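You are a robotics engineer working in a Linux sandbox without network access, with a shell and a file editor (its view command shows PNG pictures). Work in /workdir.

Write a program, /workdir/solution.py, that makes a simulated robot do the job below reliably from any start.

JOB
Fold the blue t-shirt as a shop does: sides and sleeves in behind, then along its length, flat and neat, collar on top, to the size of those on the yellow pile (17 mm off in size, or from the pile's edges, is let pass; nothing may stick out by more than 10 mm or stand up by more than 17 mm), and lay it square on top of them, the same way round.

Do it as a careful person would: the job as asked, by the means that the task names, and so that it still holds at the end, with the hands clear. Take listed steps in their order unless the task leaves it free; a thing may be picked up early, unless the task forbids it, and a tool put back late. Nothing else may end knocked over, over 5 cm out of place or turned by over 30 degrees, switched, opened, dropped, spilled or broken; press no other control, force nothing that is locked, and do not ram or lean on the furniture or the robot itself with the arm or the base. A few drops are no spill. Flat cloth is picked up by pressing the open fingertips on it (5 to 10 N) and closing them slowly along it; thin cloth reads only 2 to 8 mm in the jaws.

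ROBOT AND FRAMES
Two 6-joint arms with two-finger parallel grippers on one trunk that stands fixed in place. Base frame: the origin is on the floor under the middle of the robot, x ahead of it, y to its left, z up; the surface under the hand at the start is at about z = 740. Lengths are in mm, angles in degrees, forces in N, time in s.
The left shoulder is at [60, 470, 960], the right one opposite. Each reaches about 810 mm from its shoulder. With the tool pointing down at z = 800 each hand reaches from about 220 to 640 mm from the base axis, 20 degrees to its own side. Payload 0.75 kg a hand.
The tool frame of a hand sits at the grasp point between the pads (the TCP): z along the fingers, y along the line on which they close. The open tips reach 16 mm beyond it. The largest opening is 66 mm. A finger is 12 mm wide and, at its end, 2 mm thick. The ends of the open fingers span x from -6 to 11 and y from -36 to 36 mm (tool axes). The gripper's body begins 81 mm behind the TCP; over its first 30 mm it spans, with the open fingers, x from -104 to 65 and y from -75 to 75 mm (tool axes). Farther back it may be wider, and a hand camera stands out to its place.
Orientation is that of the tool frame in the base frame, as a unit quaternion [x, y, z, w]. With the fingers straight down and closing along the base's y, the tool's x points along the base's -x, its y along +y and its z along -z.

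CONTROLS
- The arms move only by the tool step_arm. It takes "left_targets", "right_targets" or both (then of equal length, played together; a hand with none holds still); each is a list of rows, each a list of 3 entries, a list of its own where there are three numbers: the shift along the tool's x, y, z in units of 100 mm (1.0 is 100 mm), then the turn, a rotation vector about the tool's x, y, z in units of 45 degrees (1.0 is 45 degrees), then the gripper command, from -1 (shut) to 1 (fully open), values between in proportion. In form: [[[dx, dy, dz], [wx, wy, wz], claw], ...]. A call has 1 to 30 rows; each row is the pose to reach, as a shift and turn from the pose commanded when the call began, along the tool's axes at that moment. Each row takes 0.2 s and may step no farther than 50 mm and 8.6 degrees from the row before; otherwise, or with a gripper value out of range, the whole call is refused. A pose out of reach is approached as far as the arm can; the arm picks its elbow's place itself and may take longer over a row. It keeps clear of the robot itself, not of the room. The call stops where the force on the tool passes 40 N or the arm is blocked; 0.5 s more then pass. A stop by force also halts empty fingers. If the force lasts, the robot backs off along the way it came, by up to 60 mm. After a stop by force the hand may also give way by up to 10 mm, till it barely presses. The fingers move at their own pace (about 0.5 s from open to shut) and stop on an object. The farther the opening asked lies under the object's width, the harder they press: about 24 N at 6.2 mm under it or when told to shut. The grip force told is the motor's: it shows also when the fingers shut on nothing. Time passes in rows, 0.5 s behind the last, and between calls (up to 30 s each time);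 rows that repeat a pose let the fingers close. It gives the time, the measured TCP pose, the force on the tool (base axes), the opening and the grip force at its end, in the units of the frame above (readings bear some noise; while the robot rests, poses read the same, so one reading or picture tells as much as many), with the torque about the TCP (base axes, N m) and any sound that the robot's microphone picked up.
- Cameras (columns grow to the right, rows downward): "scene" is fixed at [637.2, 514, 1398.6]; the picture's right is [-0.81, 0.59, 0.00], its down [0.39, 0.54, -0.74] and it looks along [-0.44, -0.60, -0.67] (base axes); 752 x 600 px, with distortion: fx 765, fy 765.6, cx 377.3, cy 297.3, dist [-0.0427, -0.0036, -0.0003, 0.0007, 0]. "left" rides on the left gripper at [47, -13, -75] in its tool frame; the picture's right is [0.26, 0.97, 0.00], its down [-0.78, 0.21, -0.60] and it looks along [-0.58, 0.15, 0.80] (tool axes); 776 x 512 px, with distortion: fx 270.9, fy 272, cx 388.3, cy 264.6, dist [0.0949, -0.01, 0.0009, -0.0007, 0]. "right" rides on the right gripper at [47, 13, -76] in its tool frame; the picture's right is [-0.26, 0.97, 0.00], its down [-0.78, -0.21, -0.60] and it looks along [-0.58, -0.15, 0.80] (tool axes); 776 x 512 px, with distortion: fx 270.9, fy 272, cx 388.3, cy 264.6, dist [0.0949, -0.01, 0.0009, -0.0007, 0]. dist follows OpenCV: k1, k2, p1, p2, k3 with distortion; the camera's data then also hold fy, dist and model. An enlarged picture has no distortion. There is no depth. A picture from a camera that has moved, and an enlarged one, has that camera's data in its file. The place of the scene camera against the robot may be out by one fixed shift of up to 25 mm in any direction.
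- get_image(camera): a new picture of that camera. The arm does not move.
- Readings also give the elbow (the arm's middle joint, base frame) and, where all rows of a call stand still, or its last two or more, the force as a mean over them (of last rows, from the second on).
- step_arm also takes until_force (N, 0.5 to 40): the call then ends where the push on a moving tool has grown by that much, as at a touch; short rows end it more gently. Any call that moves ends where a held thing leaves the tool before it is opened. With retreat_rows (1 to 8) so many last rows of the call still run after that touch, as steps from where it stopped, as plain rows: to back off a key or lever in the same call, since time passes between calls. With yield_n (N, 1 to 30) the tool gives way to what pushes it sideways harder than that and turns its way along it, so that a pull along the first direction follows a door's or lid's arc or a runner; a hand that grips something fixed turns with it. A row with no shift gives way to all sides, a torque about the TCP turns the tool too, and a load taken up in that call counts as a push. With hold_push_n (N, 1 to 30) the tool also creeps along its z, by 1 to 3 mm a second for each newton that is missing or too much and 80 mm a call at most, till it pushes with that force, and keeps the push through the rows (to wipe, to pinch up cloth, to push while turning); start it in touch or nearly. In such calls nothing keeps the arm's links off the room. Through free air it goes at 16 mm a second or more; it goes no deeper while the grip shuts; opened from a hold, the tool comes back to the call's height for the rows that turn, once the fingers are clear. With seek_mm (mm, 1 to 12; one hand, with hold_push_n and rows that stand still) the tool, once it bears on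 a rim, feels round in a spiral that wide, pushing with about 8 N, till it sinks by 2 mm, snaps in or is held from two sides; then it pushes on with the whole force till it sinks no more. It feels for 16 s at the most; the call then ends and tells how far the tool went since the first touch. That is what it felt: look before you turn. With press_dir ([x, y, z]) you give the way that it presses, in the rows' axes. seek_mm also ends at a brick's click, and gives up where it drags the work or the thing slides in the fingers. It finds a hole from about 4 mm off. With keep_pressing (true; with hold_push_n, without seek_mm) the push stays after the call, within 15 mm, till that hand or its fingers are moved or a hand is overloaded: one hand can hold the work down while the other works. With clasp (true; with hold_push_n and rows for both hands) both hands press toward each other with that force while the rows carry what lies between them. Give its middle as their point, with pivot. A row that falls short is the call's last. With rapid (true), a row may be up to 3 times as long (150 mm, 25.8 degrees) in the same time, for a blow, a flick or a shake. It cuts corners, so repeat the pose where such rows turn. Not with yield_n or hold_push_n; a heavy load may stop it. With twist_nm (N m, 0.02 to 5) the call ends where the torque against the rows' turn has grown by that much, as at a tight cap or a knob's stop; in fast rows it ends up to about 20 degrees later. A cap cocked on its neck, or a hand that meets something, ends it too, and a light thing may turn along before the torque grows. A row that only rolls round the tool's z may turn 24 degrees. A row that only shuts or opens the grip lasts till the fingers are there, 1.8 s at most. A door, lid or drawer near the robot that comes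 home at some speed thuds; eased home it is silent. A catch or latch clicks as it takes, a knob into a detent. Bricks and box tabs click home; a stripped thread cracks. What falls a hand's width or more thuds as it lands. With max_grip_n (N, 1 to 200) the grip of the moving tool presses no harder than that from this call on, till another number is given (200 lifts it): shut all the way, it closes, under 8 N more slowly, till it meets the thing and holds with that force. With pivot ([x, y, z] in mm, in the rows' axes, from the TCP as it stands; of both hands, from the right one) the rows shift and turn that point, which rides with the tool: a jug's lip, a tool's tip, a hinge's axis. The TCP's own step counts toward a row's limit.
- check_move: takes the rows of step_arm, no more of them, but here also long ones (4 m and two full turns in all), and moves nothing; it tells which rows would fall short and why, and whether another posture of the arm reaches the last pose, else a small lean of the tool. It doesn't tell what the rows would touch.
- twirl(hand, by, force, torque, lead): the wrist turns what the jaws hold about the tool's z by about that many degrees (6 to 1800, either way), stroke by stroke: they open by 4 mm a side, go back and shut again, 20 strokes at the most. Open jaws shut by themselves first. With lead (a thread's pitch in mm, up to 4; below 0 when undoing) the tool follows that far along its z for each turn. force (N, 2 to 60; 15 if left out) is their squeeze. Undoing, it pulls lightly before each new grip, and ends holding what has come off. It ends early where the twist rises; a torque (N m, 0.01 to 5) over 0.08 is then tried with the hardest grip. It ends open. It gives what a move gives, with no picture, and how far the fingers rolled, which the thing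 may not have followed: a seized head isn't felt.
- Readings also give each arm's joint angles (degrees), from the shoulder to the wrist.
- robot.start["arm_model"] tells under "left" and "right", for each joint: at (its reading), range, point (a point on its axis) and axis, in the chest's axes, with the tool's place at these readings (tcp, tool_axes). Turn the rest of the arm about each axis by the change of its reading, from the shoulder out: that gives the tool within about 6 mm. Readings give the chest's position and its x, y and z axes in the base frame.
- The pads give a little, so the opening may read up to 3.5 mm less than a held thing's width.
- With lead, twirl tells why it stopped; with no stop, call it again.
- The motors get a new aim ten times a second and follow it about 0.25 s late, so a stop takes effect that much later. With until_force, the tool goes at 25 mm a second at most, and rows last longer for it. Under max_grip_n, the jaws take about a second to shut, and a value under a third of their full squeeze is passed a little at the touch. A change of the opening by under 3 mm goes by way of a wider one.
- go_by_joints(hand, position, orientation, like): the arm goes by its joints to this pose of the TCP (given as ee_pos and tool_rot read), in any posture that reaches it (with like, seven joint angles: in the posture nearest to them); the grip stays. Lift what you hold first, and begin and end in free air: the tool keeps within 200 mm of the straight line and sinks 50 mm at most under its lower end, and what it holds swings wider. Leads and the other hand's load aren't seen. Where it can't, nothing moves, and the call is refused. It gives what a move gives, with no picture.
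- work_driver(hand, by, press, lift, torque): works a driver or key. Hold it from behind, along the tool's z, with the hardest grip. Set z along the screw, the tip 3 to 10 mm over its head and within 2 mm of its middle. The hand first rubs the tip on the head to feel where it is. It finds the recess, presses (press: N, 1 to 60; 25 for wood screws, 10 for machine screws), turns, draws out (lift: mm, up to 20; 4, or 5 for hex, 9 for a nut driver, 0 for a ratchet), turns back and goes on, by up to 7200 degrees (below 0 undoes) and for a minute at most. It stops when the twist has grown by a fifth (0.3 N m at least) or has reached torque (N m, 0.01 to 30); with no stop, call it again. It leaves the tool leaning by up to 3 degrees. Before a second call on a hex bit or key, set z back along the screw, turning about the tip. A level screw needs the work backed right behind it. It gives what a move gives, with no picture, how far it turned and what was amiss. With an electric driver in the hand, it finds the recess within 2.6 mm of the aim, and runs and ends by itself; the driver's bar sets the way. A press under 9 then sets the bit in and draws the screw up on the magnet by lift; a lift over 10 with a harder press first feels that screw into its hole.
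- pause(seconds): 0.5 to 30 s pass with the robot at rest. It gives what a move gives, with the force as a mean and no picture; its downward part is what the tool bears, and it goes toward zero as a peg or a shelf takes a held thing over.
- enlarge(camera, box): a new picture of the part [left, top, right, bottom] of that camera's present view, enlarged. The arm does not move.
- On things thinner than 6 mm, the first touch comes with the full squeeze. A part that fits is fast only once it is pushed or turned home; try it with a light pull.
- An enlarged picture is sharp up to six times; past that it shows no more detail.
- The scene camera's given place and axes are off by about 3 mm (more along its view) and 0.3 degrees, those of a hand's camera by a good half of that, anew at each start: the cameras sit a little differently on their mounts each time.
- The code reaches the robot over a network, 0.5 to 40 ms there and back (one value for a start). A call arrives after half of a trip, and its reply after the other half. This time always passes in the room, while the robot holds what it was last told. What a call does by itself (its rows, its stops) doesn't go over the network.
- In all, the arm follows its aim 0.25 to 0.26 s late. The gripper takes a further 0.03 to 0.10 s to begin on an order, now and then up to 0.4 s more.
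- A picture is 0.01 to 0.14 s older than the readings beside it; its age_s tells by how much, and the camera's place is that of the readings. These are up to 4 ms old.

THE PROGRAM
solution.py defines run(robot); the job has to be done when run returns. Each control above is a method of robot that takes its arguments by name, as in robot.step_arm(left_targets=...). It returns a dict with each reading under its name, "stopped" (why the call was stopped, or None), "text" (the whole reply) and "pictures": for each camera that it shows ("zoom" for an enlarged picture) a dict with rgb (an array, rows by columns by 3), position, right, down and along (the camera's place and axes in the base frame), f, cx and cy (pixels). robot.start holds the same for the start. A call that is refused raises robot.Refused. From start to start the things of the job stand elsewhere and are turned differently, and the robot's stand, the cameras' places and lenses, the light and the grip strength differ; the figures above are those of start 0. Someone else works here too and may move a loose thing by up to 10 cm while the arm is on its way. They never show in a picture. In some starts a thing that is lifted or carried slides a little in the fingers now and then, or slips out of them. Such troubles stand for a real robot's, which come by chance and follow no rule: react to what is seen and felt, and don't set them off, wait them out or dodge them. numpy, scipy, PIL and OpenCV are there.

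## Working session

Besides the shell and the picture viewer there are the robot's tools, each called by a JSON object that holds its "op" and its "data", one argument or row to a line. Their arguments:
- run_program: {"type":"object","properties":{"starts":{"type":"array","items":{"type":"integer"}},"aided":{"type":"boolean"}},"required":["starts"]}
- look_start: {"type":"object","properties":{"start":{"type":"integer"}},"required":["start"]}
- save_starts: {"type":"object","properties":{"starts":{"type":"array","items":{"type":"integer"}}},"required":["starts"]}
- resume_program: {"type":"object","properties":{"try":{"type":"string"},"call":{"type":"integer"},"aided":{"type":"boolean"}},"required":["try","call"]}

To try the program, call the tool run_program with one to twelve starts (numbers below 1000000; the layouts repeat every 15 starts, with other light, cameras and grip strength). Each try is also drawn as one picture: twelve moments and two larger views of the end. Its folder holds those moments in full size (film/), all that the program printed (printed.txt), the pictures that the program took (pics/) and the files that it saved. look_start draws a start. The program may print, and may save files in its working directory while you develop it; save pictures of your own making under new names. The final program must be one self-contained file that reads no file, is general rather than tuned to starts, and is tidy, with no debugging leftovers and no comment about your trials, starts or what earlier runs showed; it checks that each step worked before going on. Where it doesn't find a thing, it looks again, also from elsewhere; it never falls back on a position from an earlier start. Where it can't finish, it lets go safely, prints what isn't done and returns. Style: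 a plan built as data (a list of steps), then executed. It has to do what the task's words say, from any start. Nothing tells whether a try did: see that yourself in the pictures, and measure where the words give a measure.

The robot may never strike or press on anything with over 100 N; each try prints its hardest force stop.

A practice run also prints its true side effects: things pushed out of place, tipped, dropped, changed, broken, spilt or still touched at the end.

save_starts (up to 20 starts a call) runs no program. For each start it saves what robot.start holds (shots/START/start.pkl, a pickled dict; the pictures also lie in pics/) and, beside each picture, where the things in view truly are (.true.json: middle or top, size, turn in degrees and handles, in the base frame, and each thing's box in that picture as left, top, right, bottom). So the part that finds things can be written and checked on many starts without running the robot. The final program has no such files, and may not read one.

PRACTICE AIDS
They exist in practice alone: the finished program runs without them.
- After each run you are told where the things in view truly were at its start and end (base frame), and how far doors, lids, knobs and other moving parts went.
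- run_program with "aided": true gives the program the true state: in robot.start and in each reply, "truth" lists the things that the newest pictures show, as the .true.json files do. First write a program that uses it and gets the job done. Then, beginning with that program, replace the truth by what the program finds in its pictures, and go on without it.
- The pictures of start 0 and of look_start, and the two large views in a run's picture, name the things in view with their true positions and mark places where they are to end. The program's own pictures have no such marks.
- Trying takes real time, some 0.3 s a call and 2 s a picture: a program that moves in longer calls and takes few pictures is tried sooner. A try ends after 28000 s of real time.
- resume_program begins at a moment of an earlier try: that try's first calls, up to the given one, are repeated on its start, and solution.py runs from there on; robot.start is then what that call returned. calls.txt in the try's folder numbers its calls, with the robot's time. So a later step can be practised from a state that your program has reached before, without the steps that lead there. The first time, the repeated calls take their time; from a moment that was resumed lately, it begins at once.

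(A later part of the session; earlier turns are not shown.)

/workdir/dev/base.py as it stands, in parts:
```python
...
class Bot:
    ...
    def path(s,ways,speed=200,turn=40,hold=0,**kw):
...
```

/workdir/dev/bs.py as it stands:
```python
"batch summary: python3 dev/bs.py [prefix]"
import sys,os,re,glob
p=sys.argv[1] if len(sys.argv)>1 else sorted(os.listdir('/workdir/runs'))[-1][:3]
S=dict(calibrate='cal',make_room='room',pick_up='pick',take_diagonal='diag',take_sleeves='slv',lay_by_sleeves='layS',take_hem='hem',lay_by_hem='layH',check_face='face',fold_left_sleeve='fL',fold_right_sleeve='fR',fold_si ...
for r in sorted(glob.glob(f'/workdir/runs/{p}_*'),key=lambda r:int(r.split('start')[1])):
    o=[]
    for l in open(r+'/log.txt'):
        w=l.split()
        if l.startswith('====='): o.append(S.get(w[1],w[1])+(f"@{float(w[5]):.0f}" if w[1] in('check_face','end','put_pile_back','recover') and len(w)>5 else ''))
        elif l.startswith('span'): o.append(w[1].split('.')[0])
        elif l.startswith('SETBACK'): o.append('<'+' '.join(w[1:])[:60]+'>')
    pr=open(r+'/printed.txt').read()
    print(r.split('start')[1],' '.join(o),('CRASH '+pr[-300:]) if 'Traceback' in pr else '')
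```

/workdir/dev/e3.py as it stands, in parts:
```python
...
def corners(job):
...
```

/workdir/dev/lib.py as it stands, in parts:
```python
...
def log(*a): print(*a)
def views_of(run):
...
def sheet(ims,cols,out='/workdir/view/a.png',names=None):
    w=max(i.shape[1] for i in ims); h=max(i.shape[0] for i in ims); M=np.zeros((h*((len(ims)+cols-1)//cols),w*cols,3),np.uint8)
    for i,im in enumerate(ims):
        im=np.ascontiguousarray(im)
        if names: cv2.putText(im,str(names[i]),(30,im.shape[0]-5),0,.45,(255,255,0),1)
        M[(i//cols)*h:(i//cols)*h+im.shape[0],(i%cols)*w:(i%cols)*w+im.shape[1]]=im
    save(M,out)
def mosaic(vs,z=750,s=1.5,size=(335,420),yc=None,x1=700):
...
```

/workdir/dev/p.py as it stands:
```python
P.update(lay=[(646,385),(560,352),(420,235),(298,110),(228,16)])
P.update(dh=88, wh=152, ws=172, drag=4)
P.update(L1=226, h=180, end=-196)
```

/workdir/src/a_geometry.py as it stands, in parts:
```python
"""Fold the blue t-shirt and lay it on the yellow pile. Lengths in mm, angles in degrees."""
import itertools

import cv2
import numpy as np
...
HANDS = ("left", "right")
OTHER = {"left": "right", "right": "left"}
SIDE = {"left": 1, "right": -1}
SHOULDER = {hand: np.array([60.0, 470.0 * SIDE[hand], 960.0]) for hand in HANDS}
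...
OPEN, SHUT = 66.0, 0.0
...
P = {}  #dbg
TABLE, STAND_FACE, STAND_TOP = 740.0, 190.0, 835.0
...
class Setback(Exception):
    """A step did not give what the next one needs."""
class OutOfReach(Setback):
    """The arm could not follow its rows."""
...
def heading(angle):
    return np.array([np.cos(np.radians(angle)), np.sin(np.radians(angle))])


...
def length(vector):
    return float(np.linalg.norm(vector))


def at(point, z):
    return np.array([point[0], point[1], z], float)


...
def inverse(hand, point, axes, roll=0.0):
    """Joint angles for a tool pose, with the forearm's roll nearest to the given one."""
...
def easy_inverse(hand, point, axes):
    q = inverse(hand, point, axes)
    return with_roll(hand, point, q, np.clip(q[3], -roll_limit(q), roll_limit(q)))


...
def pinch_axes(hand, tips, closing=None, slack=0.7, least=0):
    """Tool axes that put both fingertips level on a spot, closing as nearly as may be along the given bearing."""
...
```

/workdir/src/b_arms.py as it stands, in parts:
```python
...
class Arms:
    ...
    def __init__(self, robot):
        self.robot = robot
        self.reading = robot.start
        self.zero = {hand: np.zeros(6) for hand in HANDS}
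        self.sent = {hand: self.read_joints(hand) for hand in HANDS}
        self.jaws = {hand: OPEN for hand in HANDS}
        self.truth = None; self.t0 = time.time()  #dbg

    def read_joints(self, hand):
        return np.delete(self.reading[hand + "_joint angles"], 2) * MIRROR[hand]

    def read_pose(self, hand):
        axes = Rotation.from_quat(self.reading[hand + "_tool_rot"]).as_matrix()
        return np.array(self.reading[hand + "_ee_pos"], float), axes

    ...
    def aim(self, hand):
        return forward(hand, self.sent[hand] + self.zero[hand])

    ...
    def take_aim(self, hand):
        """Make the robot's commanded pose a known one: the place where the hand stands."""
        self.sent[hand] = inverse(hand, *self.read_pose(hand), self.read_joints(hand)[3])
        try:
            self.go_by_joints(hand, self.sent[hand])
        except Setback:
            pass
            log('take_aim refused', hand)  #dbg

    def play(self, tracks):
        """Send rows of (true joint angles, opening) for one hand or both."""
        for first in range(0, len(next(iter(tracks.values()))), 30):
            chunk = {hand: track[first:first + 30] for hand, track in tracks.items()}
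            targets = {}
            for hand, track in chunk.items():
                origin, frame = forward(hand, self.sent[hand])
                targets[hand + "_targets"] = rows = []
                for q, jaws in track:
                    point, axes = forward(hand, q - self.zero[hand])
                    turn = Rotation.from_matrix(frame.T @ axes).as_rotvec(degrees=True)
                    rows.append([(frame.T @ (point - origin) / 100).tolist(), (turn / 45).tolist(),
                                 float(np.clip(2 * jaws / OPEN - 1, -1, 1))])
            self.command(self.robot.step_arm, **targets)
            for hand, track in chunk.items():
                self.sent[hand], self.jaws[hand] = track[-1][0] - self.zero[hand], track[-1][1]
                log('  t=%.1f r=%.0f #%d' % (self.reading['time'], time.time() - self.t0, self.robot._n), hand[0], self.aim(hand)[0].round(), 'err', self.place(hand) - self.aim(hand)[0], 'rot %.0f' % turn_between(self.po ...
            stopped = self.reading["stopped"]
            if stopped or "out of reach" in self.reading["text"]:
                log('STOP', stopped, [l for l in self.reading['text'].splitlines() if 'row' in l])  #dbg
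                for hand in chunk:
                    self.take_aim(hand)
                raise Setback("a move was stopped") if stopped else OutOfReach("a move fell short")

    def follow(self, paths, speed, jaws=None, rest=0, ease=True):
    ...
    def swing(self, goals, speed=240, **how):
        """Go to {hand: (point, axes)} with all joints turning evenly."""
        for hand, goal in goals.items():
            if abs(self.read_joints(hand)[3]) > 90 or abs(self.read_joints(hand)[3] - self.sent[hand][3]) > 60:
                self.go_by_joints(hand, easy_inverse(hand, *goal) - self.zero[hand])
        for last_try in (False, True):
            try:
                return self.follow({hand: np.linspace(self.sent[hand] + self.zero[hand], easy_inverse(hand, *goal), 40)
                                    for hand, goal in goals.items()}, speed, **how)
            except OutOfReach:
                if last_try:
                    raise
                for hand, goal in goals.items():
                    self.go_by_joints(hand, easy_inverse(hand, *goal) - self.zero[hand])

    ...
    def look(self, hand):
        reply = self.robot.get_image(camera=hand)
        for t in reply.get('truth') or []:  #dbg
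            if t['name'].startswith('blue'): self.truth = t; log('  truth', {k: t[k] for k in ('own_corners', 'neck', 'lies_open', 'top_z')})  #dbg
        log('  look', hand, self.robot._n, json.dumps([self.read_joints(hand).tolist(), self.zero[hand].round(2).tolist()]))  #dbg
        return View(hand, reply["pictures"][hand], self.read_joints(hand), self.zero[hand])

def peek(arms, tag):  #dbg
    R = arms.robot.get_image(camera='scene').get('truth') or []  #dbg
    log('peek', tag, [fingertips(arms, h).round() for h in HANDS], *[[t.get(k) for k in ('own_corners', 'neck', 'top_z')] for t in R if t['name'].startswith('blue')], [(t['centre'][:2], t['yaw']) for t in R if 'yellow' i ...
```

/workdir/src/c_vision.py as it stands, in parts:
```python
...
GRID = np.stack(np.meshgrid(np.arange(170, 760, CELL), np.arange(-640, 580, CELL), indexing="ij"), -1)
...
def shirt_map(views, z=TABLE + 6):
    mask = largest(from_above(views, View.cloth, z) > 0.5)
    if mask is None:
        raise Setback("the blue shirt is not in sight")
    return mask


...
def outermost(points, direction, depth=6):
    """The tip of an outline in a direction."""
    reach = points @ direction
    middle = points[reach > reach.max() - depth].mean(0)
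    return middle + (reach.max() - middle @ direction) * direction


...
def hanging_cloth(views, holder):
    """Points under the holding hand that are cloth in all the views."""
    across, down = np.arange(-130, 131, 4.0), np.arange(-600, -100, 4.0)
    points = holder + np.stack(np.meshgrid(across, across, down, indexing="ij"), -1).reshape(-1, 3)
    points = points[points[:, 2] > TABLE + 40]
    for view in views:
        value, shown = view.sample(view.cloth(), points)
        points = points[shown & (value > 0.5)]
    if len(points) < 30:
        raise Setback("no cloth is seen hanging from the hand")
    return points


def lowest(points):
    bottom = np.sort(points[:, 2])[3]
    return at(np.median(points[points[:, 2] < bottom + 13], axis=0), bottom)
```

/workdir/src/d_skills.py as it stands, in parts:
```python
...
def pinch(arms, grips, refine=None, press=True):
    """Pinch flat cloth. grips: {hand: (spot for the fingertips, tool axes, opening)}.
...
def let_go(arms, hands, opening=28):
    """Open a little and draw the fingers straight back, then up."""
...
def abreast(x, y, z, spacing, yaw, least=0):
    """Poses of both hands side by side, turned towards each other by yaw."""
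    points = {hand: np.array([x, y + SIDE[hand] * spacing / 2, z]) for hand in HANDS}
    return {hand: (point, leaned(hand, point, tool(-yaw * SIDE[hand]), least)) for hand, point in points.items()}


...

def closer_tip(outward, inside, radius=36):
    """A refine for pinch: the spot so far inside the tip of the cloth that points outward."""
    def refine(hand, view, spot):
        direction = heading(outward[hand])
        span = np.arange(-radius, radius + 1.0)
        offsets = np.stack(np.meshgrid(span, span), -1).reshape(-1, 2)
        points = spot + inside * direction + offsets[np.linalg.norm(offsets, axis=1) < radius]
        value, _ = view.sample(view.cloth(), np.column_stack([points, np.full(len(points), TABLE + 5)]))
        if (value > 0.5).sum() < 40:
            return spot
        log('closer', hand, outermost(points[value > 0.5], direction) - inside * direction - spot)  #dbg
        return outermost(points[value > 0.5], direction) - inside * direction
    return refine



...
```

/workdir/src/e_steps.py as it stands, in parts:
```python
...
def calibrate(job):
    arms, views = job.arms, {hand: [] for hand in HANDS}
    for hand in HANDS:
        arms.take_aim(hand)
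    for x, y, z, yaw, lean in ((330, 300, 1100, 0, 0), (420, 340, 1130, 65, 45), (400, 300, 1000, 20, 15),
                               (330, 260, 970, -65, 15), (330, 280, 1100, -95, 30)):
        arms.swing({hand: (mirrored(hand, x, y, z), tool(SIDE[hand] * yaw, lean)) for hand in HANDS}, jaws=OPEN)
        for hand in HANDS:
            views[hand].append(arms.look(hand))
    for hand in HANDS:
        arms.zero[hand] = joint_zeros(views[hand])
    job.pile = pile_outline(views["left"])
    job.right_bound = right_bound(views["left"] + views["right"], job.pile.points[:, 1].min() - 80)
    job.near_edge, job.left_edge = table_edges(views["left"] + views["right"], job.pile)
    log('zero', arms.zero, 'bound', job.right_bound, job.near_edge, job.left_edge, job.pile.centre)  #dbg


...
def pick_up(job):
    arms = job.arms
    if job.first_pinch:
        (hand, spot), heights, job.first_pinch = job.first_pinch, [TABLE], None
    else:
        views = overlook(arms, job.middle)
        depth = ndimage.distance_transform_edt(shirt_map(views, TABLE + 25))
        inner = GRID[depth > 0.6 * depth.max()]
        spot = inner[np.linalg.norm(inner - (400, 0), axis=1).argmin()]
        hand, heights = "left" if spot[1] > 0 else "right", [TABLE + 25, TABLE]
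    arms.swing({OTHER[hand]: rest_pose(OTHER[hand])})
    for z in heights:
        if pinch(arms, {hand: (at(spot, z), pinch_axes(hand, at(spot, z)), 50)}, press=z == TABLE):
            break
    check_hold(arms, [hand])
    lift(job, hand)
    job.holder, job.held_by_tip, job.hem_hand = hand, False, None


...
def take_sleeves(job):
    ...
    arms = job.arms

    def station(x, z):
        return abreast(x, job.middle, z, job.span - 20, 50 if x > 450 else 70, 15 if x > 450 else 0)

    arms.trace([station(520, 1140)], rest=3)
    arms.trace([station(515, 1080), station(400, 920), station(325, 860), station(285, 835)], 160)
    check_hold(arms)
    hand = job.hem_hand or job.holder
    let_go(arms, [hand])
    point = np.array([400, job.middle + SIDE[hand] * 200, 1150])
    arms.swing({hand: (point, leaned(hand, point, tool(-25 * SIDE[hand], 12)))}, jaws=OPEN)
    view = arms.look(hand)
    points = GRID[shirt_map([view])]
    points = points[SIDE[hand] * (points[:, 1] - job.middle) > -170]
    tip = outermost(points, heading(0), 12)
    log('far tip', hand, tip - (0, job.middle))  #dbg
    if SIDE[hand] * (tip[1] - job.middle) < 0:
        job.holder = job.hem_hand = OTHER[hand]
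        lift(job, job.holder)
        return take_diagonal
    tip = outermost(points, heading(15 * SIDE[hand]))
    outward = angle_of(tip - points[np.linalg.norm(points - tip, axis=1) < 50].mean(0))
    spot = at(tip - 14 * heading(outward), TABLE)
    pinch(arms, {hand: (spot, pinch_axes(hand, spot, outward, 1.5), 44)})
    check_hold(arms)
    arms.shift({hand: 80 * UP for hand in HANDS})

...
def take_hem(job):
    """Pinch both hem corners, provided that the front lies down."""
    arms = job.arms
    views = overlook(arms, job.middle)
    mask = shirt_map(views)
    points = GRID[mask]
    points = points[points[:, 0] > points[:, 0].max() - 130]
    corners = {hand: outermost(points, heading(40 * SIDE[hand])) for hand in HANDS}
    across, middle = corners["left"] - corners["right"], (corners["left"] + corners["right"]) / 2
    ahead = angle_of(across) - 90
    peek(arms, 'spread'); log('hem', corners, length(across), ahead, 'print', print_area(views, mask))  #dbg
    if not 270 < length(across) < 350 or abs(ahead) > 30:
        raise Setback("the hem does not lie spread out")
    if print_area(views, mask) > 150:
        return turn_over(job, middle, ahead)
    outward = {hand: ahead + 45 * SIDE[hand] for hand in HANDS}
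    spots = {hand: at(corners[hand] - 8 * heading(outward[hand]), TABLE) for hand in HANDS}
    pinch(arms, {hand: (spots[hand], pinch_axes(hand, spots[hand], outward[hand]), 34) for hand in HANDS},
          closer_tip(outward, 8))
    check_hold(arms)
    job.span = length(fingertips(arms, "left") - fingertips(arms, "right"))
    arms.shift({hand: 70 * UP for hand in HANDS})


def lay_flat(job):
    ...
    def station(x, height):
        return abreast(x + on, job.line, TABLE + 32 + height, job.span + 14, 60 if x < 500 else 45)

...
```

```bash
cd /workdir; for s in 34 38 42; do echo == $s; grep "^=====\|^hem\|^flat\|peek flat\|peek spread\|^far tip\|SETB\|STOP\|^tuck" runs/101_start$s/log.txt | sed 's/array//g; s/\.0//g; s/\. *\]/]/g; s/  */ /g' | grep -v "take_diag\|take_sleeves\|lay_by\|make_room\|calib\|pick_up" | cut -c1-260; done
```

```text
== 34
far tip left [526. -89.8]
far tip right [540. -75.1]
===== take_hem call 106 t 171.3
peek spread [([ 298., 124., 1154]), ([ 295., -259., 1156])] [[[503, -239, 743], [482, 70, 752], [309, 145, 746], [269, -316, 756]], [355, -81, 747], 777] [([461, 254], -90)]
hem {'left': ([482.9, 59.4]), 'right': ([ 513.4, -236.7])} 297.6 5.8 print 1108
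far tip left [522. -83.4]
far tip right [546. -60.8]
===== take_hem call 180 t 312.9
peek spread [([ 296., 124., 1153]), ([ 295., -259., 1157])] [[[472, 79, 742], [476, -198, 742], [277, -323, 746], [285, 140, 743]], [359, -83, 750], 772] [([461, 254], -90)]
hem {'left': ([469.5, 76.6]), 'right': ([ 495.1, -198.6])} 276.4 5.3 print 0
===== lay_flat call 198 t 329.9
===== tuck_right call 203 t 343.9
peek flat [([ 297., 124., 1153]), ([ 295., -210., 1154])] [[[236, 89, 767], [230, -194, 761], [485, -314, 741], [552, 103, 758]], [591, -90, 742], 778] [([461, 254], -90)]
flat 211 [404. 440] collar -87.9 212 left [88, 86, 82, 78, 87, 111, 108] right [-212, -215, -221, -225, -294, -306, -235]
far tip left [526. -62.4]
far tip right [546. -69.5]
===== take_hem call 278 t 486.4
peek spread [([ 297., 125., 1150]), ([ 295., -261., 1158])] [[[511, 46, 742], [484, -250, 745], [281, -318, 760], [309, 146, 744]], [392, -101, 746], 777] [([461, 254], -90)]
hem {'left': ([510.6, 39.7]), 'right': ([ 509.4, -244.7])} 284.3 -0.2 print 0
===== lay_flat call 295 t 503.5
===== tuck_right call 300 t 517.7
peek flat [([ 295., 125., 1150]), ([ 296., -209., 1157])] [[[231, 101, 758], [231, -198, 770], [503, -273, 748], [528, 136, 763]], [587, -40, 742], 776] [([461, 254], -90)]
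flat 207 [398. 438] collar -43.9 88 left [108, 110, 112, 112, 135, 150, 106] right [-206, -204, -204, -202, -251, -281, -224]
== 38
far tip left [536. 70.2]
===== take_hem call 76 t 118.4
peek spread [([ 296., 127., 1152]), ([ 295., -241., 1156])] [[[516, -167, 742], [496, 136, 745], [269, 159, 746], [246, -287, 751]], [334, -77, 746], 783] [([411, 251], -94)]
hem {'left': ([489.1, 121.1]), 'right': ([ 521.4, -178.7])} 301.5 6.1 print 1268
far tip left [520. -58.1]
far tip right [546. -50.2]
===== take_hem call 147 t 255.3
peek spread [([ 297., 125., 1153]), ([ 295., -241., 1157])] [[[519, 51, 742], [481, -228, 745], [273, -283, 753], [264, 146, 741]], [323, -41, 754], 772] [([411, 251], -93)]
hem {'left': ([517.1, 45]), 'right': ([ 505. , -215.6])} 260.8 -2.6 print 0
SETBACK the hem does not lie spread out
===== recover call 155 t 259.4
far tip left [536. -82.1]
STOP None ["left hand out of reach, approached as far as the arm can: row 8 (row 8: the arm can't take that pose from this posture; short by 5 mm and 1 degrees)"]
far tip right [540. -52.5]
===== take_hem call 243 t 410
peek spread [([ 296., 126., 1152]), ([ 294., -241., 1158])] [[[491, -208, 742], [499, 79, 742], [265, 168, 748], [269, -292, 750]], [349, -55, 747], 777] [([411, 251], -93)]
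hem {'left': ([503.3, 75.6]), 'right': ([ 497.6, -208.5])} 284.1 -1.1 print 0
===== lay_flat call 260 t 431
===== tuck_right call 265 t 445.3
peek flat [([ 296., 125., 1153]), ([ 294., -220., 1154])] [[[224, -196, 762], [239, 99, 755], [521, 164, 756], [550, -187, 755]], [603, -1, 743], 777] [([411, 251], -93)]
flat 209 [402. 376] collar -3.9 140 left [110, 112, 114, 112, 145, 144, 88] right [-198, -190, -186, -184, -183, -205, -220]
far tip left [540. -97.9]
== 42
far tip left [552. 12.5]
===== take_hem call 83 t 121.7
peek spread [([ 294., 171., 1153]), ([ 295., -164., 1152])] [[[303, -197, 757], [504, -144, 742], [462, 179, 741], [379, 86, 746]], [287, 220, 772], 795] [([410, 312], -83)]
hem {'left': ([503.5, 208.6]), 'right': ([ 507.1, -143])} 351.6 0.5 print 1168
SETBACK the hem does not lie spread out
===== recover call 91 t 125.6
STOP None ["right hand out of reach, approached as far as the arm can: row 8 (row 8: the arm can't take that pose from this posture; short by 34 mm and 2 degrees)"]
far tip left [540. -35]
far tip right [ 526. -106.1]
===== take_hem call 182 t 276.9
peek spread [([ 296., 173., 1153]), ([ 295., -163., 1153])] [[[491, 130, 743], [488, -173, 750], [294, -229, 746], [296, 236, 741]], [398, -6, 759], 771] [([410, 312], -83)]
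hem {'left': ([512.1, 134.2]), 'right': ([ 485.7, -170.7])} 306 -4.9 print 0
===== lay_flat call 200 t 294
===== tuck_right call 205 t 308.1
peek flat [([ 295., 181., 1153]), ([ 296., -153., 1154])] [[[211, 160, 761], [235, -150, 763], [521, -211, 751], [541, 159, 759]], [604, 22, 742], 770] [([410, 312], -83)]
flat 197 [426. 446] collar 6 1068 left [162, 166, 169, 174, 178, 203, 219, 154] right [-162, -158, -153, -149, -183, -215, -183, -91]
tuck [578. -72. 740] [228. -66. 740] 4
STOP None ['right hand out of reach, approached as far as the arm can: row 13 (row 13: the arm would meet the other arm; short by 3 mm and 2 degrees)']
SETBACK a move fell short
===== recover call 223 t 328.3
far tip right [510. -22.3]
===== take_hem call 277 t 428
peek spread [([ 294., 171., 1151]), ([ 296., -165., 1153])] [[[424, 198, 749], [296, 126, 767], [301, -179, 748], [553, 9, 741]], [439, -192, 742], 781] [([410, 312], -83)]
hem {'left': ([442.2, 203]), 'right': ([ 481. , -156.8])} 361.8 6.1 print 216
SETBACK the hem does not lie spread out
===== recover call 285 t 431.8
far tip left [526. -75.3]
```

```bash
cd /workdir; cat > dev/ov.py <<'F'
"python3 dev/ov.py PREFIX [kinds] : top views of each overlook (hem, flat) in a batch"
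import sys; sys.path.insert(0,'/workdir/dev')
from lib import *
kinds=sys.argv[2].split(',') if len(sys.argv)>2 else ['hem','flat']
ims,N=[],[]
for run in sorted(glob.glob('/workdir/runs/'+sys.argv[1]+'*')):
    V=views_of(run); k=0
    for l in open(run+'/log.txt'):
        if l.startswith('  look'): k+=1
        if l.split()[0] in kinds:
            n=2 if l.split()[0] in('done','pile') else 1 if l.startswith('far') else 4
            ims.append(mosaic(V[k-n:k],792 if l.startswith('done') else 748,s=1.1 if l.startswith('done') else 2,size=(260,315),x1=int(GRID[shirt_map(V[k-n:k],792)][:,0].mean()+143) if l.startswith('done') else 700)); N.append(run.split('start')[1]+' '+l.split()[0]+' '+str(V[k-1].n))
sheet([np.uint8(255*(i/255.)**.75) for i in ims[:16]],4,names=N)
F
python3 dev/ov.py 101
```

```text
(no output)
```

View /workdir/view/a.png

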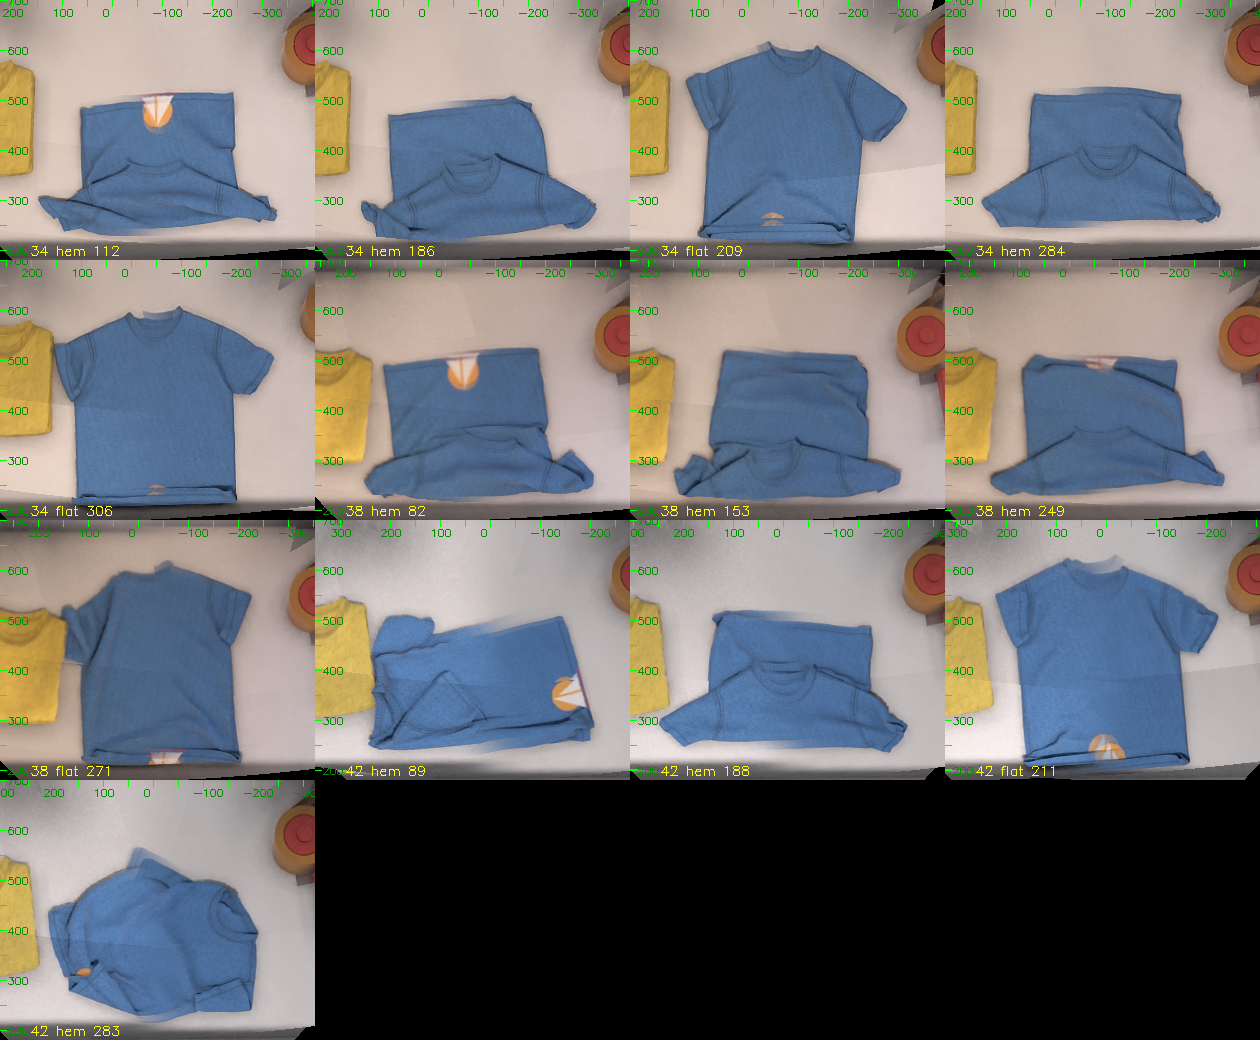

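```bash
cd /workdir; python3 dev/bs.py 081; grep -n -A16 "def lay_by_hem" old/src_0600/e_steps.py; grep -h "peek flat" runs/081*/log.txt runs/094*/log.txt | sed 's/array//g; s/\.0//g; s/\. *\]/]/g; s/  */ /g' | cut -c50-170 | head -12; grep -B12 -A3 "^STOP" runs/101_start42/log.txt | sed -n 17,40p | cut -c1-200; grep -h "^STOP" runs/*/log.txt | cut -c1-230 | tail -12; python3 - <<'F'
import sys; sys.path.insert(0,'/workdir/dev')
from lib import *
ims=[]
for run,n in (('101_start34',209),('101_start34',306),('101_start38',271),('101_start42',211)):
    V=[v for v in views_of('/workdir/runs/'+run) if n-1<=v.n<=n]
    ims.append(mosaic(V,755,s=.65,size=(200,620),x1=320))
V=views_of('/workdir/runs/094_start7')[2:4]; ims.append(mosaic(V,755,s=.65,size=(200,620),x1=320))
sheet([np.uint8(255*(i/255.)**.6) for i in ims],2)
F
```

```text
15 cal room pick diag 342 490 slv diag <a move was cut short> REC@103 room pick diag 441 458 396 432 None None None <the shirt does not hang out to its full length> REC@264 diag 403 457 433 428 None 382 <the cloth slipped out of the fingers> REC@400 room pick diag 
16 cal room pick diag 347 486 slv diag 480 slv layS hem layH face@183 fL fR sides len <the cloth slipped out of the fingers> 
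17 cal room <a move was cut short> REC@26 room <a move was cut short> REC@42 room <a move was cut short> REC@57 room <a move was cut short> REC@73 room <a move was cut short> 
18 cal room pick diag 361 456 465 slv layS hem layH face@185 fL fR sides len draw lay back@368 
19 cal room <a move was cut short> REC@26 room <a move was cut short> REC@42 room <a move was cut short> REC@57 room pick diag 279 474 slv layS hem layH face@208 fL fR sides len <a move was cut short> 
20 cal room <a move was cut short> REC@27 room <a move was cut short> REC@43 room <a move was cut short> REC@59 room <a move was cut short> REC@75 room <a move was cut short> 
21 cal room pick diag 281 471 slv diag 467 slv layS hem layH face@194 fL fR sides len <a move was cut short> 
23 cal room pick diag 342 <a move was cut short> REC@73 diag 481 434 451 449 478 slv diag 444 446 440 477 slv diag 442 439 461 479 slv diag None 455 464 slv 
25 cal room <a move was cut short> REC@26 room <a move was cut short> REC@43 room <a move was cut short> REC@60 room <a move was cut short> REC@76 room <a move was cut short> 
26 cal room <a move was cut short> REC@26 room <a move was cut short> REC@43 room <a move was cut short> REC@59 room <a move was cut short> REC@75 room <a move was cut short> 
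27 cal room pick diag None 380 479 slv diag None 459 473 slv diag None None None None 451 460 437 <the shirt does not hang out to its full length> REC@328 diag 453 459 475 slv diag 445 479 slv 
28 cal room pick diag 381 476 slv layS hem <the cloth slipped out of the fingers> REC@142 room pick diag 396 479 slv diag 475 slv layS hem layH face@318 fL fR sides len <a move was cut short> 
165:def lay_by_hem(job):
166-    """Draw the shirt flat, front down, with its collar at the table's near edge."""
167-    arms = job.arms
168-
169-    def station(x, height):
170-        return abreast(x, job.line(x), TABLE + 32 + height, job.span + 10, 60 if x < 500 else 45, ahead=job.skew)
171-
172-    arms.trace([station(440, 250), station(300, 470), station(215, 470)], rest=4)
173-    peek(arms, 'hang')  #dbg
174-    arms.trace([station(x, height) for x, height in P['lay']], 140)
175-    check_hold(arms)
176-    let_go(arms, HANDS)
177-    job.ahead = job.skew
178-
179-
180-def survey(job, z=TABLE + 6):
181-    return Outline(shirt_map(overlook(job.arms, job.line(440)), z), job.ahead)
 1155])] [[[642, 139, 749], [658, -159, 750], [316, -210, 741], [333, 144, 749]], [233, -39, 743], 775] []
 1156])] [[[658, -201, 746], [640, 100, 742], [324, 81, 741], [364, -241, 746]], [242, -86, 742], 768] [([398, 260], -103
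 1159])] [[[692, -192, 742], [623, 105, 750], [297, 41, 746], [385, -287, 741]], [245, -138, 742], 775] [([448, 196], -84
 1157])] [[[661, -201, 747], [648, 110, 752], [352, 84, 741], [361, -236, 746]], [240, -57, 742], 768] []
 1157])] [[[630, 97, 742], [684, -201, 748], [371, -272, 748], [341, 61, 741]], [248, -115, 742], 767] [([476, 224], -97)
 1154])] [[[214, -130, 757], [206, 162, 748], [551, 220, 759], [545, -137, 767]], [629, 44, 747], 767] [([399, 338], -90)
 1155])] [[[217, -8, 742], [215, 142, 748], [559, 215, 758], [562, -12, 741]], [635, 35, 742], 769] [([399, 338], -90)]
 1154])] [[[224, -1, 742], [227, 47, 742], [578, 73, 741], [565, -8, 741]], [639, 44, 742], 768] [([399, 338], -90)]
 1154])] [[[449, -25, 750], [438, 91, 742], [575, 74, 741], [555, -14, 741]], [631, 30, 742], 786] [([399, 338], -90)]
--
  t=317.9 r=1033 #215 l [229. -68. 819.] err [ -0.6   8.1 -25.4] rot 3 w 34.2 F [1.4, -5.2, -2.7] q [-69.  57.  44. -11.  83. -66.]
  t=319.4 r=1035 #216 r [573. -73. 765.] err [-5.3 -0.8 -7.3] rot 1 w 33.8 F [-5.9, -5.6, 6.4] q [ 46.  60.  58. -45.  42.  76.]
  t=319.4 r=1035 #216 l [229. -68. 768.] err [ 0.7  2.  -5.4] rot 1 w 34.2 F [-0.6, 3.4, 3.9] q [-69.  61.  46. -11.  78. -65.]
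  t=320.1 r=1037 #217 r [573. -73. 761.] err [-4.2 -0.3 -4.2] rot 1 w 33.8 F [-6.4, -4.8, 7.4] q [ 46.  60.  58. -45.  41.  77.]
  t=320.1 r=1037 #217 l [229. -68. 764.] err [ 0.6  1.5 -2.4] rot 1 w 34.2 F [1.9, -3.3, 9.3] q [-69.  62.  46. -11.  77. -65.]
  t=320.8 r=1040 #218 r [573. -73. 757.] err [-2.2  1.4 -0.4] rot 1 w 33.8 F [-6.2, -5.9, 10.7] q [ 46.  61.  58. -46.  41.  77.]
pinch miss {'right': array([2.8, 0.1, 4.1]), 'left': array([-1.2, -0.7,  6.5])}
  t=323.5 r=1049 #219 r [573. -73. 757.] err [-0.3  2.9  0. ] rot 0 w 1.8 F [-3.1, -2.9, 9.6] q [ 46.  61.  58. -46.  41.  77.]
  t=323.5 r=1049 #219 l [229. -68. 764.] err [ 0.1  0.1 -2.4] rot 0 w 2.2 F [0.7, 0.9, 8.5] q [-69.  62.  46. -11.  77. -65.]
widths [2.2, 1.8]
  t=326.8 r=1059 #220 r [570.  62. 892.] err [ -0.6  -7.7 -20.1] rot 4 w 1.8 F [-5.2, -6.5, 2.2] q [  56.   64.   49. -104.   39.  150.]
  t=326.8 r=1059 #220 l [227.  30. 860.] err [ -2.9   3.3 -17.5] rot 2 w 2.2 F [3.5, -6.4, -1.9] q [-65.  33.  81. -11.  71. -59.]
STOP None ['right hand out of reach, approached as far as the arm can: row 13 (row 13: the arm would meet the other arm; short by 3.0 mm and 2.0 degrees)']
SETBACK a move fell short
peek setback [array([220.,  37., 822.]), array([583.,  57., 856.])] [[[206.0, 143.0, 756.0], [235.0, -12.0, 762.0], [540.0, -12.0, 750.0], [540.0, 161.0, 759.0]], [611.0, 44.0, 770.0], 869.0] [([410.0
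===== recover call 223 t 328.3
STOP None ["right hand out of reach, approached as far as the arm can: row 7 (row 7: the arm can't take that pose from this posture; short by 7.0 mm and 4.0 degrees)"]
STOP None ["right hand out of reach, approached as far as the arm can: row 3 (row 3: the arm can't take that pose from this posture; short by 27.0 mm and 5.0 degrees)"]
STOP None ['left hand out of reach, approached as far as the arm can: row 2 (row 2: the arm would meet the other arm; short by 12.0 mm and 1.0 degrees)']
STOP None ['left hand out of reach, approached as far as the arm can: row 6 (row 6: joint 2 at its end (1 is at the shoulder); short by 11.0 mm and 1.0 degrees)']
STOP None ['left hand out of reach, approached as far as the arm can: row 2 (row 2: the arm would meet the other arm; short by 21.0 mm and 1.0 degrees)']
STOP None ["left hand out of reach, approached as far as the arm can: row 6 (row 6: the arm would meet the robot's body; short by 5.0 mm and 0.0 degrees)"]
STOP stopped in row 2 (left hand): the held thing left the tool; the commanded pose is now the measured one ['stopped in row 2 (left hand): the held thing left the tool; the commanded pose is now the measured one']
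STOP None ["right hand out of reach, approached as far as the arm can: row 12 (row 12: the arm can't take that pose from this posture; short by 25.0 mm and 7.0 degrees)"]
STOP stopped in row 21 (left hand): the force on the tool passed its limit at 40 N (the readings are from after the stop); the commanded pose is now the measured one ['stopped in row 21 (left hand): the force on the tool passed it
STOP None ["left hand out of reach, approached as far as the arm can: row 8 (row 8: the arm can't take that pose from this posture; short by 5.0 mm and 1.0 degrees)"]
STOP None ["right hand out of reach, approached as far as the arm can: row 8 (row 8: the arm can't take that pose from this posture; short by 34.0 mm and 2.0 degrees)"]
STOP None ['right hand out of reach, approached as far as the arm can: row 13 (row 13: the arm would meet the other arm; short by 3.0 mm and 2.0 degrees)']
```

View /workdir/view/a.png

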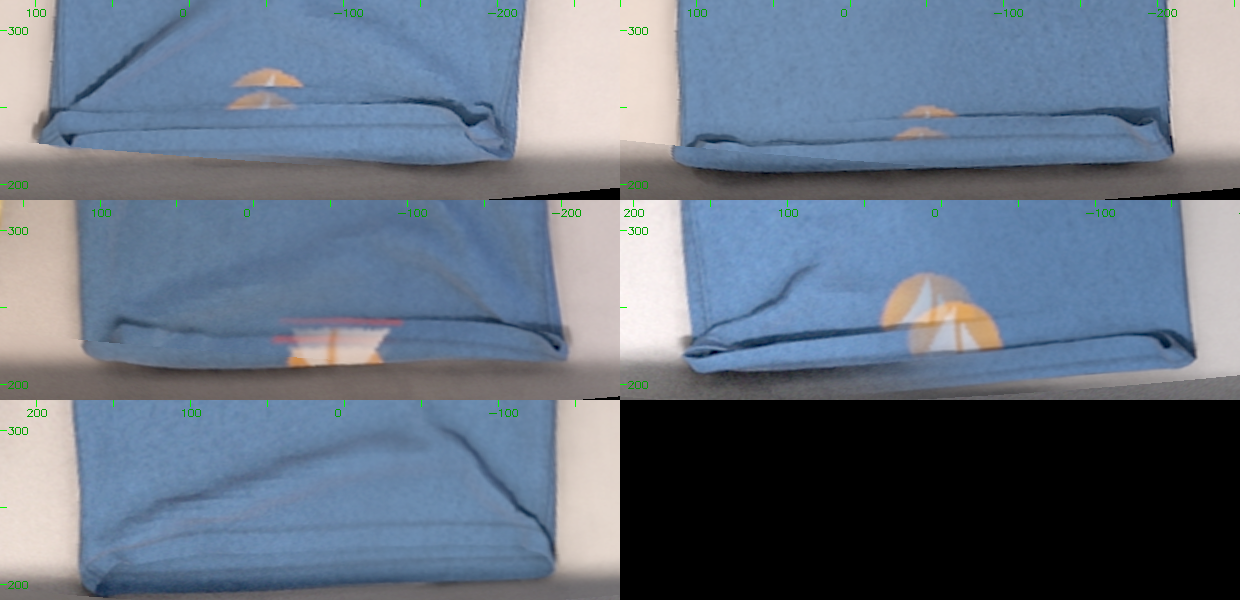

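```bash
cd /workdir; python3 - <<'F'
import glob,re,ast,numpy as np
for r in sorted(glob.glob('runs/081_*')+glob.glob('runs/101_*')+glob.glob('runs/0[3-7]*')):
    try: L=open(r+'/log.txt').read().splitlines()
    except: continue
    if not any(l.startswith('===== pick_up') for l in L): continue
    o=[];on=False;last=None
    for l in L:
        if l.startswith('===== pick_up'):
            if on: o.append('|')
            on=True;need=True
        if not on: continue
        if l.startswith('pinch miss') and need: o.append('pick-'+l.split("'")[1][0].upper()); need=False
        if l.startswith('  truth'):
            try: last=ast.literal_eval(l[8:])
            except: pass
        if l.startswith('span') and last:
            c=np.array(last['own_corners']); o.append(['H0','H1','S2','S3'][c[:,2].argmin()]+':'+l.split()[1].split('.')[0])
        if l.startswith('far tip'): o.append('['+l.split()[2][0]+']')
        if l.startswith('hem'): o.append('hem '+l.split()[-1])
        if l.startswith('SETB'): o.append('X')
    print(r[5:],' '.join(o)[:200])
F
```

```text
033_start10 pick-R H1:349 H0:407 S2:479 [[] [[]
033_start7 pick-R X
034_start1 pick-L S2:351 H0:471 [r] S2:440 [l] hem 0.0 X
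034_start7 pick-R S2:273 H0:487 [l] S2:480 [r] hem 108.0
081_start15 pick-L S2:342 H0:490 [r] X | pick-R H0:441 S2:458 H0:396 S2:432 H0:None H0:None H0:None X H0:403 S2:457 H0:433 S2:428 H0:None H0:382 X | pick-L
081_start16 pick-L S2:347 H0:486 [r] S2:480 [l] hem -6.3 X
081_start18 pick-R S2:361 H0:456 S2:465 [r] hem -4.8
081_start19 pick-R H1:279 S3:474 [l] hem 5.3 X
081_start21 pick-R S2:281 H0:471 [l] S2:467 [r] hem -1.5 X
081_start23 pick-L S2:342 X H0:481 S2:434 H0:451 S2:449 H0:478 [r] S2:444 H0:446 S2:440 H0:477 [r] S2:442 H0:439 S2:461 H0:479 [r] S2:None S2:455 H0:464
081_start27 pick-R S2:None S2:380 H0:479 [l] S2:None S2:459 H0:473 [l] S2:None S2:None S2:None S2:None S2:451 H0:460 S2:437 X H0:453 S2:459 H0:475 [l] S2:445 H0:479
081_start28 pick-R H1:381 S3:476 [l] hem 1.6 X | pick-R S3:396 H1:479 [l] S3:475 [r] hem 2.3 X
101_start30 pick-L S2:356
101_start34 pick-R S2:282 H0:427 [l] S2:450 [r] hem 1108.0 | pick-R S3:399 H1:449 [l] S3:448 [r] hem 0.0 | pick-R S3:366 H1:423 [l] S3:457 [r] hem 0.0 |
101_start38 pick-R H1:325 S3:467 [l] hem 1268.0 | pick-R S3:402 H1:452 [l] S3:457 [r] hem 0.0 X | pick-R S2:352 H0:440 [l] S2:447 [r] hem 0.0 | pick-R S2:363 H0:439 [l] S2:459
101_start42 pick-R S2:374 H0:447 [l] hem 1168.0 X | pick-R S3:314 H1:467 [l] S3:441 [r] hem 0.0 X S3:None S3:423 H1:439 [r] hem 216.0 X | pick-R S2:263 H0:460 [l]
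```

```bash
cd /workdir; python3 - <<'F'
def sub(f,*pairs):
    s=open(f).read()
    for a,b in pairs:
        assert a in s,(f,a)
        s=s.replace(a,b)
    open(f,'w').write(s)
open('dev/ed.py','w').write('''def sub(f,*pairs):
    f='/workdir/src/'+f; s=open(f).read()
    for a,b in pairs:
        assert a in s,(f,a)
        s=s.replace(a,b)
    open(f,'w').write(s)
''')
sub('src/a_geometry.py',("import itertools\n","import itertools\nimport re\n"))
sub('src/b_arms.py',
("        self.jaws = {hand: OPEN for hand in HANDS}\n","        self.jaws = {hand: OPEN for hand in HANDS}\n        self.adrift = set(HANDS)\n"),
('''        self.sent[hand] = inverse(hand, *self.read_pose(hand), self.read_joints(hand)[3])
''','''        self.sent[hand] = inverse(hand, *self.read_pose(hand), self.read_joints(hand)[3])
        self.adrift.discard(hand)
'''),
('''            if stopped or "out of reach" in self.reading["text"]:
                log('STOP', stopped, [l for l in self.reading['text'].splitlines() if 'row' in l])  #dbg
                for hand in chunk:
                    self.take_aim(hand)
                raise Setback("a move was stopped") if stopped else OutOfReach("a move fell short")
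''','''            short = [float(mm) for mm in re.findall(r"short by ([\\d.]+) mm", self.reading["text"])]
            if stopped or short: log('STOP', stopped, [l for l in self.reading['text'].splitlines() if 'row' in l])  #dbg
            if stopped or max(short, default=0) > 20:
                for hand in chunk:
                    self.take_aim(hand)
                raise Setback("a move was stopped") if stopped else OutOfReach("a move fell short")
            if short:
                self.adrift.update(chunk)
'''),
('''        for hand, goal in goals.items():
            if abs(self.read_joints(hand)[3]) > 90''','''        for hand, goal in goals.items():
            if hand in self.adrift:
                self.take_aim(hand)
            if abs(self.read_joints(hand)[3]) > 90'''))
sub('src/c_vision.py',('''    if len(points) < 30:
        raise Setback("no cloth is seen hanging from the hand")
    return points


def lowest(points):
''','''    return points


def lowest(points):
    if len(points) < 30:
        raise Setback("no cloth is seen hanging from the hand")
'''))
sub('src/d_skills.py',('''def closer_tip(outward, inside, radius=36):
    """A refine for pinch: the spot so far inside the tip of the cloth that points outward."""
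    def refine(hand, view, spot):
        direction = heading(outward[hand])
''','''def closer_tip(outward, inside, radius=36):
    """A refine for pinch: the spot that lies by the vector inside from the tip of the cloth that points outward."""
    def refine(hand, view, spot):
        direction = heading(outward[hand])
'''),("points = spot + inside * direction + offsets","points = spot - inside[hand] + offsets"),
("direction) - inside * direction - spot)  #dbg","direction) + inside[hand] - spot)  #dbg"),
("direction) - inside * direction\n","direction) + inside[hand]\n"))
sub('src/e_steps.py',
('''    for hand in HANDS:
        arms.take_aim(hand)
    for x, y''','''    for x, y'''),
('''hand, heights = "left" if spot[1] > 0 else "right", [TABLE + 25, TABLE]''','''hand, heights = "left" if length(spot - SHOULDER["left"][:2]) < 700 else "right", [TABLE + 25, TABLE]'''),
('''    hand = job.hem_hand or job.holder
    let_go(arms, [hand])
''','''
    def in_lane(views):
        points = GRID[shirt_map(views)]
        return points[np.abs(points[:, 1] - job.middle) < 220]

    hand = job.hem_hand
    if hand is None:
        tip = outermost(in_lane([arms.look(hand) for hand in HANDS]), heading(0), 12)
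        hand = "left" if tip[1] > job.middle else "right"
        log('far low', tip - (0, job.middle)); peek(arms, 'diag')  #dbg
    let_go(arms, [hand])
'''),
('''    view = arms.look(hand)
    points = GRID[shirt_map([view])]
    points = points[SIDE[hand] * (points[:, 1] - job.middle) > -170]
''','''    points = in_lane([arms.look(hand)])
    points = points[SIDE[hand] * (points[:, 1] - job.middle) > -170]
'''),
('''    if SIDE[hand] * (tip[1] - job.middle) < 0:
        job.holder = job.hem_hand = OTHER[hand]
''','''    if SIDE[hand] * (tip[1] - job.middle) < 25:
        job.holder = OTHER[hand]
        job.hem_hand = job.holder if SIDE[hand] * (tip[1] - job.middle) < -40 else None
'''),
('''    spots = {hand: at(corners[hand] - 8 * heading(outward[hand]), TABLE) for hand in HANDS}
    pinch(arms, {hand: (spots[hand], pinch_axes(hand, spots[hand], outward[hand]), 34) for hand in HANDS},
          closer_tip(outward, 8))
''','''    inside = {hand: -P['ha'] * heading(ahead) - P['hb'] * heading(ahead + 90 * SIDE[hand]) for hand in HANDS}
    spots = {hand: at(corners[hand] + inside[hand], TABLE) for hand in HANDS}
    pinch(arms, {hand: (spots[hand], pinch_axes(hand, spots[hand], ahead + P['hc'] * SIDE[hand], 0.3), P['ho']) for hand in HANDS},
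          closer_tip(outward, inside))
    log('widths', [arms.reading[h + '_width'] for h in HANDS], [arms.aim(h)[1][:, 1] for h in HANDS])  #dbg
'''),
("job.span + 14, 60 if x < 500 else 45)","job.span + P['hs'], P['hy'] if x < 500 else P['hy2'])"))
F
cat >> dev/p.py <<'F'
P.update(ha=5, hb=11, hc=78, ho=36, hs=10, hy=5, hy2=25)
F
python3 dev/resume.py 101_start42 182 take_hem dev/p.py; python3 dev/names.py
python3 - <<'F'
import sys; sys.path.insert(0,'/workdir/dev')
from lib import *
for line in (-60,15):
  for x,h in [(460,250),(560,470),(644,470),(646,385),(560,352),(420,235),(298,110),(228,16)]:
    st=abreast(x,line,TABLE+32+h,293,5 if x<500 else 25)
    print(line,x,[(easy_inverse(k,*v).round().tolist(),v[1][:,2].round(1).tolist()) for k,v in st.items()])
for c in ((500,140),(510,-170),(520,-250),(490,60)):
    for h in HANDS:
        try: a=pinch_axes(h,at(c,TABLE),78*SIDE[h],.3); print(c,h,a[:,1].round(2),a[:,2].round(2))
        except Setback as e: print(c,h,'no')
F
```

```text
resume 101_start42 call ['181'] take_hem
undefined set() unused set()
-60 460 [([-44.0, 31.0, 53.0, -0.0, 82.0, -39.0], [0.2, -0.2, -1.0]), ([33.0, 25.0, 63.0, 0.0, 93.0, 28.0], [0.0, 0.0, -1.0])]
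-60 560 [([-37.0, 24.0, 43.0, -0.0, 49.0, -12.0], [0.7, -0.5, -0.4]), ([28.0, 16.0, 48.0, -0.0, 64.0, 3.0], [0.7, 0.4, -0.6])]
-60 644 [([-33.0, 35.0, 34.0, 0.0, 31.0, -8.0], [0.8, -0.5, -0.2]), ([24.0, 25.0, 42.0, 0.0, 47.0, -1.0], [0.8, 0.4, -0.4])]
-60 646 [([-33.0, 35.0, 43.0, 0.0, 34.0, -8.0], [0.8, -0.5, -0.4]), ([24.0, 27.0, 48.0, 0.0, 50.0, -1.0], [0.7, 0.3, -0.6])]
-60 560 [([-37.0, 28.0, 49.0, 0.0, 57.0, -12.0], [0.6, -0.4, -0.7]), ([28.0, 22.0, 52.0, 0.0, 73.0, 3.0], [0.5, 0.2, -0.8])]
-60 420 [([-47.0, 33.0, 52.0, -0.0, 91.0, -42.0], [0.0, -0.1, -1.0]), ([36.0, 17.0, 77.0, 0.0, 86.0, 31.0], [0.0, 0.0, -1.0])]
-60 298 [([-58.0, 25.0, 90.0, 0.0, 65.0, -53.0], [0.0, 0.0, -1.0]), ([48.0, 9.0, 115.0, 0.0, 56.0, 43.0], [0.0, 0.0, -1.0])]
-60 228 [([-66.0, 29.0, 104.0, 0.0, 47.0, -61.0], [0.0, 0.0, -1.0]), ([57.0, 16.0, 129.0, 0.0, 35.0, 52.0], [0.0, 0.0, -1.0])]
15 460 [([-38.0, 31.0, 52.0, 0.0, 97.0, -33.0], [0.0, 0.0, -1.0]), ([40.0, 31.0, 53.0, -0.0, 90.0, 35.0], [0.1, 0.1, -1.0])]
15 560 [([-32.0, 18.0, 47.0, 0.0, 59.0, -7.0], [0.7, -0.4, -0.6]), ([34.0, 19.0, 48.0, -0.0, 53.0, 9.0], [0.7, 0.5, -0.5])]
15 644 [([-28.0, 27.0, 43.0, -0.0, 38.0, -3.0], [0.8, -0.4, -0.3]), ([30.0, 30.0, 38.0, -0.0, 37.0, 5.0], [0.8, 0.5, -0.3])]
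15 646 [([-28.0, 30.0, 46.0, 0.0, 46.0, -3.0], [0.8, -0.4, -0.5]), ([30.0, 31.0, 46.0, -0.0, 41.0, 5.0], [0.8, 0.4, -0.5])]
15 560 [([-32.0, 23.0, 54.0, -0.0, 65.0, -7.0], [0.5, -0.3, -0.8]), ([34.0, 24.0, 54.0, -0.0, 60.0, 9.0], [0.6, 0.4, -0.7])]
15 420 [([-41.0, 23.0, 68.0, 0.0, 89.0, -36.0], [0.0, 0.0, -1.0]), ([43.0, 28.0, 60.0, 0.0, 92.0, 38.0], [0.0, 0.0, -1.0])]
15 298 [([-52.0, 14.0, 107.0, 0.0, 59.0, -47.0], [0.0, 0.0, -1.0]), ([55.0, 18.0, 101.0, 0.0, 61.0, 50.0], [0.0, 0.0, -1.0])]
15 228 [([-61.0, 21.0, 120.0, 0.0, 39.0, -56.0], [0.0, 0.0, -1.0]), ([64.0, 24.0, 114.0, 0.0, 42.0, 59.0], [0.0, 0.0, -1.0])]
(500, 140) left [0.2 1.  0. ] [ 0.  0. -1.]
(500, 140) right no
(510, -170) left no
(510, -170) right [-0.2  1.   0. ] [ 0.  0. -1.]
(520, -250) left no
(520, -250) right [-0.2  1.   0. ] [ 0.  0. -1.]
(490, 60) left [0.2 1.  0. ] [ 0.2 -0.  -1. ]
(490, 60) right [-0.3  1.   0. ] [ 0.8  0.2 -0.6]
```

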